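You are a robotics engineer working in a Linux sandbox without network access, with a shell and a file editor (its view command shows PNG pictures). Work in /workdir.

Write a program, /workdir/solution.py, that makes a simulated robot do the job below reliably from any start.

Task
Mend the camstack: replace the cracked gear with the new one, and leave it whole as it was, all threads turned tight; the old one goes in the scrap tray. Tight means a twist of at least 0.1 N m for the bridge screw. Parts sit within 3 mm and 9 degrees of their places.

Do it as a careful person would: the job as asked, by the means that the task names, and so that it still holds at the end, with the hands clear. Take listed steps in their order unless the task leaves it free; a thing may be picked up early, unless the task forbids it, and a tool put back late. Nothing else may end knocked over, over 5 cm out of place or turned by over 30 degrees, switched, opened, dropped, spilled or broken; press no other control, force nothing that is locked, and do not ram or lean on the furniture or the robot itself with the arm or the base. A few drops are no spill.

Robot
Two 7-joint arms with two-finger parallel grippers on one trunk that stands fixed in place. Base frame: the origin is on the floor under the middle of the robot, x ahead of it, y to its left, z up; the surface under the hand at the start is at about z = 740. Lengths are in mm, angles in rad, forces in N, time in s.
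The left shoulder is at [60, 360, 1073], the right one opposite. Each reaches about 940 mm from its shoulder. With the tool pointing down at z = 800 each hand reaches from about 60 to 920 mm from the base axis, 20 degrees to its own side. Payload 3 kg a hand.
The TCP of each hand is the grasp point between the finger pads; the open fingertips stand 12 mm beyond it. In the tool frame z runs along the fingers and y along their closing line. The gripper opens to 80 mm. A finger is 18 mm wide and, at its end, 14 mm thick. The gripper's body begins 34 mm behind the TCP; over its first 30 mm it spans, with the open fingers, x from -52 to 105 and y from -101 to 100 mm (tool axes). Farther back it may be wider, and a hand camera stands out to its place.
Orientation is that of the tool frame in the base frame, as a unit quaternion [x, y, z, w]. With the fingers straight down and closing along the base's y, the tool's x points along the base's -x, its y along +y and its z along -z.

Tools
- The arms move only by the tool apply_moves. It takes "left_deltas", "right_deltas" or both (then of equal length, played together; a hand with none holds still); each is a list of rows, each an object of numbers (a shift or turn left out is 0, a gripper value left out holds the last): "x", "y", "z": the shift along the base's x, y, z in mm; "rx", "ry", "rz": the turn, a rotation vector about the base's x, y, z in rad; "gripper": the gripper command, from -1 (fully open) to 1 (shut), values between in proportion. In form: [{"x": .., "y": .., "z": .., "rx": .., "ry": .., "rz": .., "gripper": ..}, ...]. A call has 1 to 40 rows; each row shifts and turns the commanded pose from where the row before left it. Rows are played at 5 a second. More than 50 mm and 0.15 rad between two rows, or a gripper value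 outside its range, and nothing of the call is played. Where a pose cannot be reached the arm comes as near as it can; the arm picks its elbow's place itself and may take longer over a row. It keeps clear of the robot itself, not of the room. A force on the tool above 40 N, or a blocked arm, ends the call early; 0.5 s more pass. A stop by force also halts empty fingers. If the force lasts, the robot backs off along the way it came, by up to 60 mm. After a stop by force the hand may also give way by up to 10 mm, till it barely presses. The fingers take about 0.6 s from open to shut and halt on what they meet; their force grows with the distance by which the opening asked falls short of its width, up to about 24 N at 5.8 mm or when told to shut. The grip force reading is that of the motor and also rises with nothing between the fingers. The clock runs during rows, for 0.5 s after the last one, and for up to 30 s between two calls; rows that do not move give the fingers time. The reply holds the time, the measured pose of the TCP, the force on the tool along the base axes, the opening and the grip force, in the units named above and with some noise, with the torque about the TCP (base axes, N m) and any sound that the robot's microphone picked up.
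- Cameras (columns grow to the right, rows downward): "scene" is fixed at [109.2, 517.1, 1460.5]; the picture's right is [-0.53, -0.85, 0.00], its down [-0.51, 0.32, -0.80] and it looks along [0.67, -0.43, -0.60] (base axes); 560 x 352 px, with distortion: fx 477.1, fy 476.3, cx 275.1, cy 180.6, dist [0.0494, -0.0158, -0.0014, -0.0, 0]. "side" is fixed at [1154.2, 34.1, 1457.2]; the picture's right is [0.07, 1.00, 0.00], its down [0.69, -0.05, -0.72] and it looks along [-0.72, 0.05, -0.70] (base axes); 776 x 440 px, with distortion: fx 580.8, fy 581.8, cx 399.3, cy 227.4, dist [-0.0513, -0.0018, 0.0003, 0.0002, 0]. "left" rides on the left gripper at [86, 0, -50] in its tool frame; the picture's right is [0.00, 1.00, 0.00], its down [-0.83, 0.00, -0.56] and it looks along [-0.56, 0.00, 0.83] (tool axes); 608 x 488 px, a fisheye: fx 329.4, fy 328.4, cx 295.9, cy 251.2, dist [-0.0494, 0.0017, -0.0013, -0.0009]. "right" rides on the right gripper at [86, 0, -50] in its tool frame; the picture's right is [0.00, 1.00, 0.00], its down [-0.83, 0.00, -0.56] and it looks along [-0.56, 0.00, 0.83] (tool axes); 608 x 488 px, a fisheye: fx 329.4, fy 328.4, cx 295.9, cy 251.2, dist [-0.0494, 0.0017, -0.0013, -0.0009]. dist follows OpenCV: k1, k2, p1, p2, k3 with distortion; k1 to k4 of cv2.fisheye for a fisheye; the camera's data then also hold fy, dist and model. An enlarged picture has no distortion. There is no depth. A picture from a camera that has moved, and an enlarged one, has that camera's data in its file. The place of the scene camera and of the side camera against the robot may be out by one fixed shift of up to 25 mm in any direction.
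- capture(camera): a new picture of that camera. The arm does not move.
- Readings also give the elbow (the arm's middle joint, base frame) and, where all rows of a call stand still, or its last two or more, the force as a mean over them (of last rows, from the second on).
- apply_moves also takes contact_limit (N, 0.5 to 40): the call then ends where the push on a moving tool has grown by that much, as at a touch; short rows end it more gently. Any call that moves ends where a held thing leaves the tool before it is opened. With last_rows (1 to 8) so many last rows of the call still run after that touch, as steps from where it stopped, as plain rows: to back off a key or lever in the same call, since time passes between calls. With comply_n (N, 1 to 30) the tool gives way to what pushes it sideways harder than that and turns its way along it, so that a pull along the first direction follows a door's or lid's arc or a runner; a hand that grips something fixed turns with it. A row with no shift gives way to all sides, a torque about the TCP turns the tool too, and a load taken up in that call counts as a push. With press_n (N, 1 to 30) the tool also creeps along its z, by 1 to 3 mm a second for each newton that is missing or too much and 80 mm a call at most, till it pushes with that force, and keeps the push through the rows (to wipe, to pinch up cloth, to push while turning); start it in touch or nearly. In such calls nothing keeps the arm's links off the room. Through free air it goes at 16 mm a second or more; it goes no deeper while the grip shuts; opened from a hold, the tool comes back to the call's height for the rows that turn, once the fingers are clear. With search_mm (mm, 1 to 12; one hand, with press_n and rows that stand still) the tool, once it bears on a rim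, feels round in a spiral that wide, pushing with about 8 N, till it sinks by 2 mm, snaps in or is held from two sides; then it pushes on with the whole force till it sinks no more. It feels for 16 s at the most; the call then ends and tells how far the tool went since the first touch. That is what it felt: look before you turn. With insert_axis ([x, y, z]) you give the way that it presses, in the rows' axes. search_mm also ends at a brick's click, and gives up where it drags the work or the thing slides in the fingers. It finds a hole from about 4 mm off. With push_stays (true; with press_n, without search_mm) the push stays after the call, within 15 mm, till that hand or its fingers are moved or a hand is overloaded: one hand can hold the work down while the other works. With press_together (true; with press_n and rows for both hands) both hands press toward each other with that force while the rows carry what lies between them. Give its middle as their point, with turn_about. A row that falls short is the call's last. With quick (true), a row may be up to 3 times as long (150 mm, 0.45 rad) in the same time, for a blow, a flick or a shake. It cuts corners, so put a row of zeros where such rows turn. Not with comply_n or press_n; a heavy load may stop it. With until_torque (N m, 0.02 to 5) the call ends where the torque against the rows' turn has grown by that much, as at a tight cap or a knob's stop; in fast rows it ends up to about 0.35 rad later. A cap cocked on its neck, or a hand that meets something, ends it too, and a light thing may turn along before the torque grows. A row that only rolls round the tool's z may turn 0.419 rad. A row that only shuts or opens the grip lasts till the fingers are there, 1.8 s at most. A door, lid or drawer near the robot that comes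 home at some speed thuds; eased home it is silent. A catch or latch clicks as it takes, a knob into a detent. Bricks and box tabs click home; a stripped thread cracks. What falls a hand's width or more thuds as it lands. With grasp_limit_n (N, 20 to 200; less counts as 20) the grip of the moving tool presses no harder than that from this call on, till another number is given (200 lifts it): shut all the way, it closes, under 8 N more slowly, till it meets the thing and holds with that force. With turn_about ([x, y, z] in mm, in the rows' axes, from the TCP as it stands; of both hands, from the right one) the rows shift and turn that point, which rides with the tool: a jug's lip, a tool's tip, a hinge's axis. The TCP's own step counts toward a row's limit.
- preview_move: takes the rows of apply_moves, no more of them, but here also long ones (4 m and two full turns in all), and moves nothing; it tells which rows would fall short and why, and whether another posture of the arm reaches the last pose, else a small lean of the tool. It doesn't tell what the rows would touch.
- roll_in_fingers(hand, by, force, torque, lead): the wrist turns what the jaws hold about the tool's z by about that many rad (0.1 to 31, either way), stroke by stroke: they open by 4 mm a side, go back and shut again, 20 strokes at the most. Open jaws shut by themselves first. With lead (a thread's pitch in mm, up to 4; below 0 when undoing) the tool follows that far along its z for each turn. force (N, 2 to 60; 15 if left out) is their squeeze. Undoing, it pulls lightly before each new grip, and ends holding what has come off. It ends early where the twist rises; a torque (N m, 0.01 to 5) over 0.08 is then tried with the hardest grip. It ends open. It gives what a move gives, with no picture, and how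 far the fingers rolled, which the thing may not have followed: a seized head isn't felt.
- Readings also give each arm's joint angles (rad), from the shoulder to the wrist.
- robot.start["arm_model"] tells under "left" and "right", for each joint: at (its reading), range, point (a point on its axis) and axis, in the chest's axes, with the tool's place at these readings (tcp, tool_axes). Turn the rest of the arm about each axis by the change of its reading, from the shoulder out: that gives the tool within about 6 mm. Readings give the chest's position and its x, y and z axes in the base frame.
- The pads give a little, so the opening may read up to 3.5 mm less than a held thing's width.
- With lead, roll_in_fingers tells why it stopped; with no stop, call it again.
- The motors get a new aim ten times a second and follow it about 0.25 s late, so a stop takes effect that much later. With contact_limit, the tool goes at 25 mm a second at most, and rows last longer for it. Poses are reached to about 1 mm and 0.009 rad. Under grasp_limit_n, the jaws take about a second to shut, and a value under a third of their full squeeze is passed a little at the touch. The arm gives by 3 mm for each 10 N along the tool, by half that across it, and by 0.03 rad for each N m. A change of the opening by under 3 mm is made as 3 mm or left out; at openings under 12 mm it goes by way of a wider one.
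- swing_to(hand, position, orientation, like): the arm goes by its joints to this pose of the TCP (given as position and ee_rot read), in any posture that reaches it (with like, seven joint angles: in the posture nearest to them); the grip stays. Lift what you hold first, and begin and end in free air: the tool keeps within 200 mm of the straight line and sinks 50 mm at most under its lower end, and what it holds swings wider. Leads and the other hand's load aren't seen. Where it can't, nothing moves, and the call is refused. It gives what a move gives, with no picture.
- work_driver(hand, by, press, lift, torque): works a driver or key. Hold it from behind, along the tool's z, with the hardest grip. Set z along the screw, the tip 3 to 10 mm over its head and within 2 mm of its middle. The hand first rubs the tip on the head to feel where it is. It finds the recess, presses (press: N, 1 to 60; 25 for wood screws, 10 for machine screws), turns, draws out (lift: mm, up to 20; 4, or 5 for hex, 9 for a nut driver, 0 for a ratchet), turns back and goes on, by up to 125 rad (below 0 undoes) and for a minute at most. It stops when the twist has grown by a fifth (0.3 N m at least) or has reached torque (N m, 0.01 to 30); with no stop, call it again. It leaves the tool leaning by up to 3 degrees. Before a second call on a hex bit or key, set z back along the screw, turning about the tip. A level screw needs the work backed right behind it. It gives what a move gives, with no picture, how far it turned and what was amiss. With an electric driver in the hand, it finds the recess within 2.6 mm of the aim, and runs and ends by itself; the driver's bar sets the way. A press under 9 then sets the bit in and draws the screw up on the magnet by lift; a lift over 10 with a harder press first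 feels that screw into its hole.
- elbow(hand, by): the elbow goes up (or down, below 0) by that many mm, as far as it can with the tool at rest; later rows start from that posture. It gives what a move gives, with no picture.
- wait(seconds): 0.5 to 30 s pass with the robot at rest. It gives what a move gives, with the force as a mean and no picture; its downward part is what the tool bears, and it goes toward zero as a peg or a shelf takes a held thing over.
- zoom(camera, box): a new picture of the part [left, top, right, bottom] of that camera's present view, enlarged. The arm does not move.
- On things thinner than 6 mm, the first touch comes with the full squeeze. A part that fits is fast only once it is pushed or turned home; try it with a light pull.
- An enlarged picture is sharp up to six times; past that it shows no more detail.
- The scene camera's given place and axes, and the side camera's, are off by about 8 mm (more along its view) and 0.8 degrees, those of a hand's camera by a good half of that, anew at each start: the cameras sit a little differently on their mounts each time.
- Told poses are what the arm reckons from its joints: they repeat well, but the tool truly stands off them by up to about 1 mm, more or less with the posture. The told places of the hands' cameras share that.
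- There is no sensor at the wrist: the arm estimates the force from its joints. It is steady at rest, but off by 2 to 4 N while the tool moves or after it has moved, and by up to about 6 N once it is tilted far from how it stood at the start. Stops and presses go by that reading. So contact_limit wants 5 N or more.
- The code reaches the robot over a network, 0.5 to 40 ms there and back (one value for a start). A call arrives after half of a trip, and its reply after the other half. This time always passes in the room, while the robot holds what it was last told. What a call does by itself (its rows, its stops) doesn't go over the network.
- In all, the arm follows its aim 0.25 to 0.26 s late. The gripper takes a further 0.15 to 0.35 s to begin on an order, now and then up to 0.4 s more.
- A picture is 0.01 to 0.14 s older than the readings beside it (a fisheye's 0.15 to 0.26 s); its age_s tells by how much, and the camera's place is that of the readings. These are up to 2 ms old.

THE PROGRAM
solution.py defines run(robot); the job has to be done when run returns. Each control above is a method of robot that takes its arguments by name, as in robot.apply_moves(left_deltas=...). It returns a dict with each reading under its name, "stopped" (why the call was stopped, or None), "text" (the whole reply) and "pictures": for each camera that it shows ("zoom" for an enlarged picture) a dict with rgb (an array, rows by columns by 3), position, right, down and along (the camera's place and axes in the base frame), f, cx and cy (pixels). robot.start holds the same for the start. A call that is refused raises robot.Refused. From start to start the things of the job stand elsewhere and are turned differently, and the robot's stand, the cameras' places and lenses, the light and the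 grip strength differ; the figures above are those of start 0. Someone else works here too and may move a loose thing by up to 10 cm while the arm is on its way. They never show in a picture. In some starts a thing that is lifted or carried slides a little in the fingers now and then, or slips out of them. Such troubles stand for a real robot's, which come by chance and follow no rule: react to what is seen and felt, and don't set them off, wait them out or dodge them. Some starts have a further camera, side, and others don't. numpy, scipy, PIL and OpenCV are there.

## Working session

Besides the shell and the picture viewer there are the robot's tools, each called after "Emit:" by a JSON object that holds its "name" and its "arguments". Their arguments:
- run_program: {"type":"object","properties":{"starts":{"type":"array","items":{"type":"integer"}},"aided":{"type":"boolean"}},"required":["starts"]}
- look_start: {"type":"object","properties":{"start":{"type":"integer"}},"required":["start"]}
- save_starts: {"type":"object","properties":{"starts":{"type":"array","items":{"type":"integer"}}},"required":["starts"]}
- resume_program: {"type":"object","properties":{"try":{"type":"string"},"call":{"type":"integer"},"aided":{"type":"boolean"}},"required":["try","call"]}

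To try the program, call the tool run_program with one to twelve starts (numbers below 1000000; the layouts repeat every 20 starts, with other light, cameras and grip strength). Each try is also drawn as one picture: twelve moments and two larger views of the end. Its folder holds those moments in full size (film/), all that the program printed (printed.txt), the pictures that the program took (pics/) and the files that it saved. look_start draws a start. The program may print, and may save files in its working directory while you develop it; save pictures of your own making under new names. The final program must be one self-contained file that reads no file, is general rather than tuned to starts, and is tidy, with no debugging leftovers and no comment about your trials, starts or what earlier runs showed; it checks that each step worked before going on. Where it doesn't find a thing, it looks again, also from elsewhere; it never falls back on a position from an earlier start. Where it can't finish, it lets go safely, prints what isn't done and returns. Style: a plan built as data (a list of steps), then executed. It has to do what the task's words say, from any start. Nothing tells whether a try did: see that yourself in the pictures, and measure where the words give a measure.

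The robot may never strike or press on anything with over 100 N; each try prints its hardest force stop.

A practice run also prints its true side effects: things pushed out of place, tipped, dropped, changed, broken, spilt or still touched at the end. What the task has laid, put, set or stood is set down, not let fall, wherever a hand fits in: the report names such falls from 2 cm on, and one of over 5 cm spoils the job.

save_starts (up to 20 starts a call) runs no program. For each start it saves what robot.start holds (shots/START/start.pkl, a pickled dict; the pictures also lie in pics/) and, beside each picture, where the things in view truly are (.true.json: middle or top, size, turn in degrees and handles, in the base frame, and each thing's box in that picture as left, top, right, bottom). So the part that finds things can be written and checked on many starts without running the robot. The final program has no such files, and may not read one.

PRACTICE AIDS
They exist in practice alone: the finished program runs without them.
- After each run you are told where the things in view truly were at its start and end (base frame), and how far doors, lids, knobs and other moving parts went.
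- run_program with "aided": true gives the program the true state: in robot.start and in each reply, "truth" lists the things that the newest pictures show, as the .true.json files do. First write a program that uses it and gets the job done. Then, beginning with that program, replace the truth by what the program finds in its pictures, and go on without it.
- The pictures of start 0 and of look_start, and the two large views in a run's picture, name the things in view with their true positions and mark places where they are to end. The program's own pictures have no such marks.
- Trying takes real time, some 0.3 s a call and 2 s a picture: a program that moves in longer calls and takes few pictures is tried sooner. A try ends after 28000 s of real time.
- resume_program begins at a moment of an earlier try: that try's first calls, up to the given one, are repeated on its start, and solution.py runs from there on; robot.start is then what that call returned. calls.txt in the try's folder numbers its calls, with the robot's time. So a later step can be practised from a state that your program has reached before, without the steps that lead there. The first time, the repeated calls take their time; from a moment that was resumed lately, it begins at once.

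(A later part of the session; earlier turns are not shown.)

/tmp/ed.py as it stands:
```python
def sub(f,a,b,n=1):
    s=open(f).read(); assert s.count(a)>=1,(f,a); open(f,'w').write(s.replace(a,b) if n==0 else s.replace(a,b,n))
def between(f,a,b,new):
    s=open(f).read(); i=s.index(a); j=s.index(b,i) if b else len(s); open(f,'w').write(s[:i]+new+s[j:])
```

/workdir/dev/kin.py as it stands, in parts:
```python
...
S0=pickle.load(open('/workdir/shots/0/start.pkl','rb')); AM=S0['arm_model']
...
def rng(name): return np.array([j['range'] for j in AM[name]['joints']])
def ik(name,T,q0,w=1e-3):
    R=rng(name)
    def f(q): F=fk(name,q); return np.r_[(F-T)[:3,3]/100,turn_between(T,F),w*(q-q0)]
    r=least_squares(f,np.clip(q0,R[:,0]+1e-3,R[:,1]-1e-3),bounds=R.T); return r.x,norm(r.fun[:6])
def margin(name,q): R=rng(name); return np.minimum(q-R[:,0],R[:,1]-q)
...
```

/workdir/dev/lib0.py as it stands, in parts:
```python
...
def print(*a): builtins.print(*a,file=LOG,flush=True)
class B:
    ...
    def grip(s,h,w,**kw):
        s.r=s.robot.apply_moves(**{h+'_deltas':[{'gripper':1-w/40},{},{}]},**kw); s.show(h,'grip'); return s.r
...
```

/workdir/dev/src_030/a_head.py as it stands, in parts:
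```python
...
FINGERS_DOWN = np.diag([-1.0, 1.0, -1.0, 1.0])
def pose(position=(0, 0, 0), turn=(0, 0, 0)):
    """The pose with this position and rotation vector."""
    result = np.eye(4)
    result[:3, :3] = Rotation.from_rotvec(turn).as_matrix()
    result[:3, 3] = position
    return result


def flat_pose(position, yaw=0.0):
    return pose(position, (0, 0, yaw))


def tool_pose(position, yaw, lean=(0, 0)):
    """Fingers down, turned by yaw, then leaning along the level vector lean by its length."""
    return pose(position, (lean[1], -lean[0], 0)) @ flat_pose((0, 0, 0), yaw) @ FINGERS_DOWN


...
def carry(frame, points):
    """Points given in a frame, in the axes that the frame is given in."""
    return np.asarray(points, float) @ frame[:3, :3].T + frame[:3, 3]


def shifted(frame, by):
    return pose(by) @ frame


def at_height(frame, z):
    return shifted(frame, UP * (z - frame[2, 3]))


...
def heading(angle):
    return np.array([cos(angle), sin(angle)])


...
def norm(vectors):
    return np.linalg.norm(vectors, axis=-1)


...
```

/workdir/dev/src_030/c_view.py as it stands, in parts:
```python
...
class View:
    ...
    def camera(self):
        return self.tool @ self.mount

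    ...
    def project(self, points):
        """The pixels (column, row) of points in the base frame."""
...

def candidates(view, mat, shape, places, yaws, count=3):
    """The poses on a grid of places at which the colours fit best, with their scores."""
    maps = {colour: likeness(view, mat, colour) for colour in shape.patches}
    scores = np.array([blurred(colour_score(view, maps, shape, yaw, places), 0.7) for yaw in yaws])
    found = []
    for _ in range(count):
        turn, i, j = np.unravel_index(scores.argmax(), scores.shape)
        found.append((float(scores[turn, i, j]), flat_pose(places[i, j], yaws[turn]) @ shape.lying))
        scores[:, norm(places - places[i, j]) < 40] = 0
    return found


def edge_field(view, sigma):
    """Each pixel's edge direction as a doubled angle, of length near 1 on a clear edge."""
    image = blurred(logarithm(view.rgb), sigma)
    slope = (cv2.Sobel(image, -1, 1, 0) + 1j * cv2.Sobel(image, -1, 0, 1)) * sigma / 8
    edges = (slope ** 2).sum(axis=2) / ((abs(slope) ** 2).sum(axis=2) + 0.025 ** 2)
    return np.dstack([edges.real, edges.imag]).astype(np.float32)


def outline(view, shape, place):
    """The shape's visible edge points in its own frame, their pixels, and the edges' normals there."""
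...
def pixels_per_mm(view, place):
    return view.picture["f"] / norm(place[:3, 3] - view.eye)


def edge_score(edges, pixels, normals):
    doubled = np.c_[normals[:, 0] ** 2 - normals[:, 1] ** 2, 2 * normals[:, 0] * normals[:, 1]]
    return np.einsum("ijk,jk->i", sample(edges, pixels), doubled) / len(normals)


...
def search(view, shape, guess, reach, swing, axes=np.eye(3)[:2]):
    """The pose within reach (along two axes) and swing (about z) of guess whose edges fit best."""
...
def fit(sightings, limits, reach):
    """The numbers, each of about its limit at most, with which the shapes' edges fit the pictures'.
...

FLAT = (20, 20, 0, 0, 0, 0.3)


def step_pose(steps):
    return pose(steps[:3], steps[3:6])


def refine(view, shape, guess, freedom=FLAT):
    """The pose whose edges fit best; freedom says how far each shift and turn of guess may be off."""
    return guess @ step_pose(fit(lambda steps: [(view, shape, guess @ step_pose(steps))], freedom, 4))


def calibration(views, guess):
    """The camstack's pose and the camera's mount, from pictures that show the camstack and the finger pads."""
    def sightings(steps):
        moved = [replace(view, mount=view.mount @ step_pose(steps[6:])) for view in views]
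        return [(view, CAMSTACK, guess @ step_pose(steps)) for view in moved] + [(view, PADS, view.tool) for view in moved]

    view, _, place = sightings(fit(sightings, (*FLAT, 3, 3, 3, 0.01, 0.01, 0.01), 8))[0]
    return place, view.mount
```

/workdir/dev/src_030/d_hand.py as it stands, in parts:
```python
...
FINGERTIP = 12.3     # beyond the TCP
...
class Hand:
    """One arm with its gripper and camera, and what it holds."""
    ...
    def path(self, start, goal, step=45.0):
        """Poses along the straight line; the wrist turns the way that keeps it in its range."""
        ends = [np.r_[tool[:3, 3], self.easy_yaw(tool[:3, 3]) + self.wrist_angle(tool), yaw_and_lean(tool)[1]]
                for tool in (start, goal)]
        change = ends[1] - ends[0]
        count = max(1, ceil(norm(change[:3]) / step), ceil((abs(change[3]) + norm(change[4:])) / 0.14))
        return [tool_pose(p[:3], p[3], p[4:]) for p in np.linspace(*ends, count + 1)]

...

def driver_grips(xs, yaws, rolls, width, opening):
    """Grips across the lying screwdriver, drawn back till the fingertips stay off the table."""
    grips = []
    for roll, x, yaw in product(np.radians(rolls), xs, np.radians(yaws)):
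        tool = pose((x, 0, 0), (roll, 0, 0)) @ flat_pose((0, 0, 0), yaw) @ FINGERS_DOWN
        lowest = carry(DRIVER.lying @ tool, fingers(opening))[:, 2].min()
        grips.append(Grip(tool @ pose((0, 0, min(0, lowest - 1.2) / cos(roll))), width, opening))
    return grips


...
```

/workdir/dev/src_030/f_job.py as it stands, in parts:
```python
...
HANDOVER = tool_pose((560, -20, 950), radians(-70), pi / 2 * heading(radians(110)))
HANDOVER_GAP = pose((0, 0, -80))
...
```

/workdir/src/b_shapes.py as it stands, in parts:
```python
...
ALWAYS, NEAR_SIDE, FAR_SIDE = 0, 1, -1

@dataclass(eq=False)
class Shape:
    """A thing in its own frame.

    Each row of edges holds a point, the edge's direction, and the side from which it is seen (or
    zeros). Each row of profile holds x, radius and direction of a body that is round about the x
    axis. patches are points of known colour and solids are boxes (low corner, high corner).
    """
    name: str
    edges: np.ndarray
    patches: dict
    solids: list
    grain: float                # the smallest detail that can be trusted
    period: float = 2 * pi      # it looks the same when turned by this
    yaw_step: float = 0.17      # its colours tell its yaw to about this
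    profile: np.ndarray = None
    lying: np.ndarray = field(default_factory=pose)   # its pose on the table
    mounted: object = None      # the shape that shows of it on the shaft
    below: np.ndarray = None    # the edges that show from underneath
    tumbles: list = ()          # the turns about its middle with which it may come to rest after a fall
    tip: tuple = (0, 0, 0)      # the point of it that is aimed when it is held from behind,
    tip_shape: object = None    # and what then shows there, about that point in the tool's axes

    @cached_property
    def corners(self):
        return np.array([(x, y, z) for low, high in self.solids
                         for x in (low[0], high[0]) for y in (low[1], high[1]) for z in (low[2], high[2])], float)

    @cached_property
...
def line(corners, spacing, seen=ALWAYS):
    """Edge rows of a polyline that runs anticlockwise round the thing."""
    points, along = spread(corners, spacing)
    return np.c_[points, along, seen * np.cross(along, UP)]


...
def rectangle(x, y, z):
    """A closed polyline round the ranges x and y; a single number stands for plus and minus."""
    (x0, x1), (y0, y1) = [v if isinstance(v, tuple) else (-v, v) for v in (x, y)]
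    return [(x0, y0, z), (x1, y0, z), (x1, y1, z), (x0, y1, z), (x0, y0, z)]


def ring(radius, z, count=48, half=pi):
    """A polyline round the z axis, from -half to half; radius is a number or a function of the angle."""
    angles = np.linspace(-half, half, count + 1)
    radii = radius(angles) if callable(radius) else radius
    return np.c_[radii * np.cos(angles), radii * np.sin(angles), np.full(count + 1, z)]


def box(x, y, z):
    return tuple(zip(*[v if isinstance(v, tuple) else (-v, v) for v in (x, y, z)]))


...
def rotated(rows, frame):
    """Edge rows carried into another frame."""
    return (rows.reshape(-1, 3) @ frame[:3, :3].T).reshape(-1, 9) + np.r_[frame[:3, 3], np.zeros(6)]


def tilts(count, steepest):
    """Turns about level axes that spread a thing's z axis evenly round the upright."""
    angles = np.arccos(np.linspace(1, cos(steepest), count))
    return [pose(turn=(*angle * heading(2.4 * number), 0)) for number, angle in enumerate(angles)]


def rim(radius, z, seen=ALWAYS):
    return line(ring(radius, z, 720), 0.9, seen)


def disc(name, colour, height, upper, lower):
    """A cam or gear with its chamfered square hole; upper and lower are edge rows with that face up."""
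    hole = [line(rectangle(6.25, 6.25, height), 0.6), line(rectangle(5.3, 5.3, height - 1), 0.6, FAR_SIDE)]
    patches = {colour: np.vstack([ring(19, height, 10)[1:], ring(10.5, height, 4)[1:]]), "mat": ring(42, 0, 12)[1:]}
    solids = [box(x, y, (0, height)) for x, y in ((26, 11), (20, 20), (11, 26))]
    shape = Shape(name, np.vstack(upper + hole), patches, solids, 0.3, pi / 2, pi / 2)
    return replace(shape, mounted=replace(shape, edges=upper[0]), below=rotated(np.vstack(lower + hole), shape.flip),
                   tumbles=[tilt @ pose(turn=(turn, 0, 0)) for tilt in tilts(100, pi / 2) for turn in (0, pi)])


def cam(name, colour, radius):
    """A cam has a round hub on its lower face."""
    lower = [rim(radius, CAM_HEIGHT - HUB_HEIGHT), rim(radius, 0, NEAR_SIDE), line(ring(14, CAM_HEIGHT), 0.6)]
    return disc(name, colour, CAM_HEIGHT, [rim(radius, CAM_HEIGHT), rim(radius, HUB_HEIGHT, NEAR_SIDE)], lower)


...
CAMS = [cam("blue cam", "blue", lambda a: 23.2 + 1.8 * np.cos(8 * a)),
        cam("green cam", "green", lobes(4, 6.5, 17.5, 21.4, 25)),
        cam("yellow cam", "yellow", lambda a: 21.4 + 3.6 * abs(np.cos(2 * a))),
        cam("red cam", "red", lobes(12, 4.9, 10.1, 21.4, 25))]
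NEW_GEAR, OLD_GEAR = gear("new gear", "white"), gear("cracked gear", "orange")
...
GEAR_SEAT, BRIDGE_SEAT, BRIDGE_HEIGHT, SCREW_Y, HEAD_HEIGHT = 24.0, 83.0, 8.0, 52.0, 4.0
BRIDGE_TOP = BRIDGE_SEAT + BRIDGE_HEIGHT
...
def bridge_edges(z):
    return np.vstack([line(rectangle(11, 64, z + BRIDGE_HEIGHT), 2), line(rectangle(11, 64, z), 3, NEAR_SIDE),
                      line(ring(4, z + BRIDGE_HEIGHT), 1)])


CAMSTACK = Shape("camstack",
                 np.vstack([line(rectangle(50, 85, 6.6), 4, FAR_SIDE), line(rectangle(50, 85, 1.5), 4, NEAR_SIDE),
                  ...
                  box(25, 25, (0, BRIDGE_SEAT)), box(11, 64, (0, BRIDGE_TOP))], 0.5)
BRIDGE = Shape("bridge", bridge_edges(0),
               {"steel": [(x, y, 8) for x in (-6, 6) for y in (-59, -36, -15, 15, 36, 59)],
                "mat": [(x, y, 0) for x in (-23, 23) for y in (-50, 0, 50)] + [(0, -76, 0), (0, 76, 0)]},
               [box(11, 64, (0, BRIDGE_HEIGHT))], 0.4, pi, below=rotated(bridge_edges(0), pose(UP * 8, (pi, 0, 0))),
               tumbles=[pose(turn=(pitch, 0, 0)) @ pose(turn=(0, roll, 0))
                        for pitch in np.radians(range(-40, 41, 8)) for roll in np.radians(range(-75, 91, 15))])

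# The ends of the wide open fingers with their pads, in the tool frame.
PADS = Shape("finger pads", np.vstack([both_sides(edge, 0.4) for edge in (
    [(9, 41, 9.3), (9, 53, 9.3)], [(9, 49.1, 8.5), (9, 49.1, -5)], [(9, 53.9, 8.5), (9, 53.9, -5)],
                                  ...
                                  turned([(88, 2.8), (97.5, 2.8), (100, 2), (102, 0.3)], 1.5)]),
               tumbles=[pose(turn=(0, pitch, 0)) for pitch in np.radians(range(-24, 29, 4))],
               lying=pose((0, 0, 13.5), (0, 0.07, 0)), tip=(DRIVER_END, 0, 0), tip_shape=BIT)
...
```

```bash
cd /workdir; cat > /tmp/k.py <<'E'
import sys; sys.argv.append('x')
exec(open('/workdir/dev/kin.py').read())
class R: start=S0
left=Hand(R,'left',dict(S0))
for yaw in (20,200):
  for start in (left.parked, tool_pose((560,200,870),radians(-90))):
    goal=tool_pose(HANDOVER[:3,3]+17*HANDOVER[:3,2],radians(yaw),pi/2*heading(radians(-70)))
    q,_=ik('left',start,np.array(S0['left_joint angles'])); worst=9
    route=[start,at_height(start,max(start[2,3],957)),at_height(goal@HANDOVER_GAP,957),goal,goal@HANDOVER_GAP,tool_pose((730,50,880),-pi/2)]
    for k,(a,b) in enumerate(zip(route,route[1:])):
        for T in left.path(a,b):
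            q,e=ik('left',T,q); worst=min(worst,margin('left',q).min())
        print(yaw,k,q,'e%.3f'%e,'worst %.2f'%worst)
    print()
print(rng('left'))
E
python3 /tmp/k.py
```

```text
20 0 [ 0.12 -0.38 -0.21  2.49 -0.09  1.02 -0.71] e0.000 worst 0.55
20 1 [ 0.57  0.25 -0.3   2.5   2.19  1.39 -1.2 ] e0.000 worst 0.40
20 2 [ 0.64  0.37 -0.22  2.33  2.32  1.3  -1.19] e0.000 worst 0.40
20 3 [ 0.57  0.27 -0.3   2.5   2.19  1.4  -1.21] e0.000 worst 0.40
20 4 [ 0.86  0.91 -0.61  1.33  0.55  1.06 -1.4 ] e0.000 worst 0.40

20 0 [-0.05  0.09  0.36  2.28 -0.05  0.78 -1.23] e0.000 worst 0.72
20 1 [-0.17  0.27  0.45  2.48  2.11  1.25 -1.28] e0.000 worst 0.55
20 2 [-0.06  0.41  0.49  2.3   2.21  1.12 -1.32] e0.000 worst 0.55
20 3 [-0.16  0.29  0.44  2.48  2.11  1.25 -1.3 ] e0.000 worst 0.55
20 4 [ 0.54  0.81 -0.15  1.35  0.13  0.99 -1.2 ] e0.000 worst 0.55

200 0 [ 0.12 -0.38 -0.21  2.49 -0.09  1.02 -0.71] e0.000 worst 0.55
200 1 [ 1.74  1.16 -1.33  2.59  2.86  1.96 -3.65] e0.043 worst 0.00
200 2 [ 1.74  1.12 -1.28  2.4   2.86  1.75 -3.65] e0.065 worst 0.00
200 3 [ 1.73  1.16 -1.32  2.59  2.86  1.97 -3.65] e0.054 worst 0.00
200 4 [ 1.19  1.57 -1.61  1.27  1.58  1.61 -1.65] e0.000 worst 0.00

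200 0 [-0.05  0.09  0.36  2.28 -0.05  0.78 -1.23] e0.000 worst 0.72
200 1 [ 1.74  1.16 -1.33  2.59  2.86  1.96 -3.65] e0.043 worst 0.00
200 2 [ 1.74  1.12 -1.28  2.4   2.86  1.75 -3.65] e0.065 worst 0.00
200 3 [ 1.73  1.16 -1.32  2.59  2.86  1.97 -3.65] e0.054 worst 0.00
200 4 [ 1.19  1.57 -1.61  1.27  1.58  1.61 -1.65] e0.000 worst 0.00

[[-2.86  2.86]
 [-1.73  1.73]
 [-2.86  2.86]
 [ 0.1   3.04]
 [-2.86  2.86]
 [-0.58  3.12]
 [-3.65  2.08]]
```

```bash
cd /workdir; cat dev/ed.py; cp -r src dev/src_031; cat > /tmp/e1.py <<'E'
exec(open('/workdir/dev/ed.py').read())
B='b_shapes'
sub(B,'''    tumbles: list = ()          # the turns about its middle with which it may come to rest after a fall
''','''    blank: object = None        # a plain round shape that fits it at every yaw
    tumbles: list = ()          # the turns about its middle with which it may come to rest after a fall
''')
between(B,'def tilts(','def rim(','''def turns(xs, ys, zs):
    """Every turn about y, then x, then z by one each of these angles (degrees)."""
    return [pose(turn=Rotation.from_euler("yxz", angles, degrees=True).as_rotvec()) for angles in product(ys, xs, zs)]


''')
between(B,'    shape = Shape(name, np.vstack(upper + hole)','def cam(','''    shape = Shape(name, np.vstack(upper + hole), patches, solids, 0.3, pi / 2, pi / 2)
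    radius = norm(upper[0][:, :2]).mean()
    plain = np.vstack([line(ring(radius, height - 1), 2.5), line(ring(radius, 1), 4, NEAR_SIDE)])
    tilts = [pose(turn=(*acos(upright) * heading(2.4 * number), 0))
             for number, upright in enumerate(np.linspace(1, 0, 100))]
    return replace(shape, mounted=replace(shape, edges=upper[0]), below=rotated(np.vstack(lower + hole), shape.flip),
                   blank=replace(shape, edges=plain, below=rotated(plain, shape.flip), grain=1.0), tumbles=tilts)


''')
between(B,'CAMSTACK = Shape(','BRIDGE = Shape(','''FRAME = Shape("camstack's frame", None, {},
              [box(50, 85, (0, 7.5)), box(13, 106, (0, 6)), box(33, 70, (0, 20)), box(11, 11, (0, GEAR_SEAT)),
               box(5, 5, (0, BRIDGE_TOP)), *[box(10, (y - 10, y + 10), (0, BRIDGE_SEAT)) for y in (-SCREW_Y, SCREW_Y)]], 0)
CAMSTACK = Shape("camstack",
                 np.vstack([line(rectangle(50, 85, 6.6), 4, FAR_SIDE), line(rectangle(50, 85, 1.5), 4, NEAR_SIDE),
                            line(rectangle((-47.7, -36.3), 45.1, 8.4), 2), bridge_edges(BRIDGE_SEAT)]),
                 {"teal": [(x, y, 6) for x in (-38, 0, 38) for y in (-77, 77)] + [(-38, y, 6) for y in (-58, 58)],
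                  "mat": [(-58, y, 0) for y in (-70, -25, 25, 70)] + [(x, y, 0) for x in (-32, 32) for y in (-96, 96)],
                  "blue": [(x, 0, 82) for x in (-17, 17)]},
                 [*FRAME.solids, box(25, 25, (0, BRIDGE_SEAT)), box(11, 64, (0, BRIDGE_TOP))], 0.5)
''')
between(B,'''               tumbles=[pose(turn=(pitch, 0, 0)) @''','''
# The ends of the wide''','''               tumbles=turns(range(-40, 41, 8), range(-80, 81, 20), range(-12, 13, 3)))
''')
sub(B,'tumbles=[pose(turn=(0, pitch, 0)) for pitch in np.radians(range(-24, 29, 4))],','tumbles=turns([0], range(-24, 29, 4), range(-12, 13, 2)),')

C='c_view'
between(C,'def candidates(','    scores = np.array','''def candidates(view, maps, shape, places, yaws, count):
    """The poses on a grid of places at which the colours fit best, with their scores."""
''')
between(C,'FLAT = (20','def calibration(','''FLAT = (20, 20, 0, 0, 0, 0.3)


def step_pose(steps):
    return pose(steps[:3], steps[3:6])


def refine(views, shape, guess, freedom, reach=4):
    """The pose whose edges fit best; freedom says how far each shift and turn of guess may be off."""
    steps = fit(lambda steps: [(view, shape, guess @ step_pose(steps)) for view in views], freedom, reach)
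    return guess @ step_pose(steps)


def rough_poses(views, shape, guesses, cell=2.5):
    """The guesses, which have one middle, each shifted to where it fits all pictures best; the best come first."""
    steps = np.arange(-8, 9) * cell
    shifts = np.array([shift for shift in product(steps, steps, steps[2:-2]) if norm(shift) <= 9 * cell])
    middle = carry(guesses[0], shape.middle)
    scores = np.zeros((len(guesses), len(shifts)))
    for view in views:
        edges = edge_field(view, 0.6 * cell * pixels_per_mm(view, guesses[0]))
        offsets = np.float32(view.project(middle + shifts) - view.project(middle))
        for row, guess in zip(scores, guesses):
            pixels, normals = [np.float32(v[::ceil(len(v) / 100)]) for v in outline(view, shape, guess)[1:]]
            row += edge_score(edges, pixels + offsets[:, None], normals)
    return [shifted(guesses[i], shifts[scores[i].argmax()]) for i in np.argsort(-scores.max(axis=1))]


def tumbled_poses(views, shape, centre):
    """Poses that fit two pictures for a thing that lies anyhow, with its middle near centre."""
    freedom = (20, 20, 20, 0.3 * (shape.profile is None), 0.3, 0.3)
    guesses = [centre @ turn @ pose(-shape.middle) for turn in shape.tumbles]
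    places = rough_poses(views, shape.blank or shape, guesses)[:4]
    if shape.blank:
        places = [refine(views, shape.blank, place, (*freedom[:5], 0)) for place in places]
        places = [refine([view], shape, search(view, shape, side, 3, pi / 4, view.camera[:3, :2].T), freedom, 5)
                  for place in places for side in (place, place @ shape.flip) for view in views]
    return [refine(views, shape, place, freedom, 7) for place in places]


''')

D='d_hand'
between(D,'@dataclass(eq=False)\nclass Grip','def driver_grips','''@dataclass(eq=False)
class Grip:
    """The tool's pose in a thing's frame, what the fingers read on it, and how wide they open for it."""
    tool: np.ndarray
    width: float
    opening: float
    cost: float = 0.0   # counts against it where there is a choice


def side_grips(shape, yaws, pitches=(0,), ys=(0,), cost=0.0):
    """Grips on a flat thing. A pitch raises the camera's side, and the fingertips stay off the table."""
    grips = []
    for pitch, yaw, y in product(np.radians(pitches), np.radians(yaws), ys):
        outside = carry(flat_pose((0, 0, 0), -yaw), shape.edges[:, :3])
        width = 2 * outside[abs(outside[:, 0]) < 8, 1].max() - PAD_GIVE
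        height = 1.8 + FINGERTIP * cos(pitch) + 9 * sin(pitch) if pitch else max(14.2, 2 * shape.middle[2] + 5.5)
        grips.append(Grip(flat_pose((0, y, height), yaw) @ pose(turn=(0, pitch, 0)) @ FINGERS_DOWN, width, width + 14, cost))
    return grips


def from_below(shape, grips):
    """The same grips on a thing that lies upside down."""
    return [replace(grip, tool=shape.flip @ grip.tool) for grip in grips]


''')
E
python3 - <<'E'
exec(open('/workdir/dev/off.py').read())
for s in (*CAMS,NEW_GEAR,BRIDGE):
    print(s.name,[round(2*(o:=carry(flat_pose((0,0,0),-radians(y)),s.edges[:,:3]))[abs(o[:,0])<8,1].max(),1) for y in (90,45,15,30)])
E
grep -h -B6 'picked w' runs/030_start*/log.txt | grep 'pick \|picked' | cut -c1-60 | head -5; grep -h '   pick' runs/030_start*/log.txt | awk '/pick /{n=$3" "$4} /picked/{print n,$3}' | sed 's/ (.* / /' | sort | awk '{k=$1; a[k]=a[k]" "$NF} END{for(k in a)print k,substr(a[k],1,150)}'
```

```text
def sub(f,a,b,n=1):
    s=open(f).read(); assert s.count(a)>=1,(f,a); open(f,'w').write(s.replace(a,b) if n==0 else s.replace(a,b,n))
def between(f,a,b,new):
    s=open(f).read(); i=s.index(a); j=s.index(b,i) if b else len(s); open(f,'w').write(s[:i]+new+s[j:])
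blue cam [np.float64(50.0), np.float64(50.0), np.float64(48.6), np.float64(48.6)]
green cam [np.float64(50.0), np.float64(42.8), np.float64(49.4), np.float64(44.2)]
yellow cam [np.float64(50.0), np.float64(44.8), np.float64(49.4), np.float64(47.6)]
red cam [np.float64(50.0), np.float64(49.0), np.float64(49.0), np.float64(50.0)]
new gear [np.float64(52.2), np.float64(52.2), np.float64(52.1), np.float64(52.1)]
bridge [np.float64(22.0), np.float64(46.0), np.float64(128.8), np.float64(71.6)]
   picked w 50.3
   picked w 5.4
   pick left bridge (679.7 100.0 837.2 y-90.1 l0.0)
   picked w 21.4
   pick left blue cam (679.7 100.0 825.2 y-90.1 l0.0)
left  9.4 9.5 9.5 9.6 9.6 9.6 9.7 9.7 9.9 9.9
new  49.9 50.0 50.2 50.2 50.3 50.4 50.4 50.6 50.6 50.7 50.7 50.7 50.8 50.8 50.8 50.8 50.8 51.0
red  47.9 47.9 48.0 48.0 48.2 48.2 48.3 48.3 48.4 48.4 48.5 48.6 48.6 48.6 48.6 48.7 48.7 48.7 48.7 48.8 48.9 48.9 48.9 48.9 48.9 48.9 48.9 49.0 49.0
yellow  48.4 48.6 48.6 48.6 48.6 48.6 48.6 48.7 48.7 48.7 48.7 48.7 48.7 48.7 48.8 48.8 48.8 48.8 48.9 48.9 48.9 48.9
right  9.3 9.5 9.5 9.5 9.6 9.7 9.7 9.8 9.9
cracked  50.2 50.4 50.5 50.5 50.5 50.6 50.6 50.6 50.6 50.6 50.7 50.7 50.7 50.7 50.7 50.8 50.8 50.8 50.8 50.9 50.9 51.2
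bridge  20.8 21.3 21.4 21.4 21.4 21.4 21.4 21.4 21.4 21.4 21.4 21.5 21.6 21.6 21.6 21.6 21.6 21.6 21.6 21.6 21.8 21.8 21.8 21.8
screwdriver  31.9 32.0 33.2 4.8 5.0 5.0 5.0 5.0 5.0 5.0 5.0 5.0 5.0 5.1 5.1 5.2 5.4 5.7
green  48.6 48.6 48.6 48.6 48.6 48.6 48.7 48.7 48.7 48.7 48.7 48.7 48.7 48.7 48.8 48.8 48.9 48.9 48.9 48.9 49.0 49.0
blue  47.9 47.9 47.9 47.9 48.0 48.0 48.0 48.0 48.0 48.0 48.0 48.0 48.1 48.1 48.1 48.2 48.2 48.3 48.3 48.3 48.3 48.3
```

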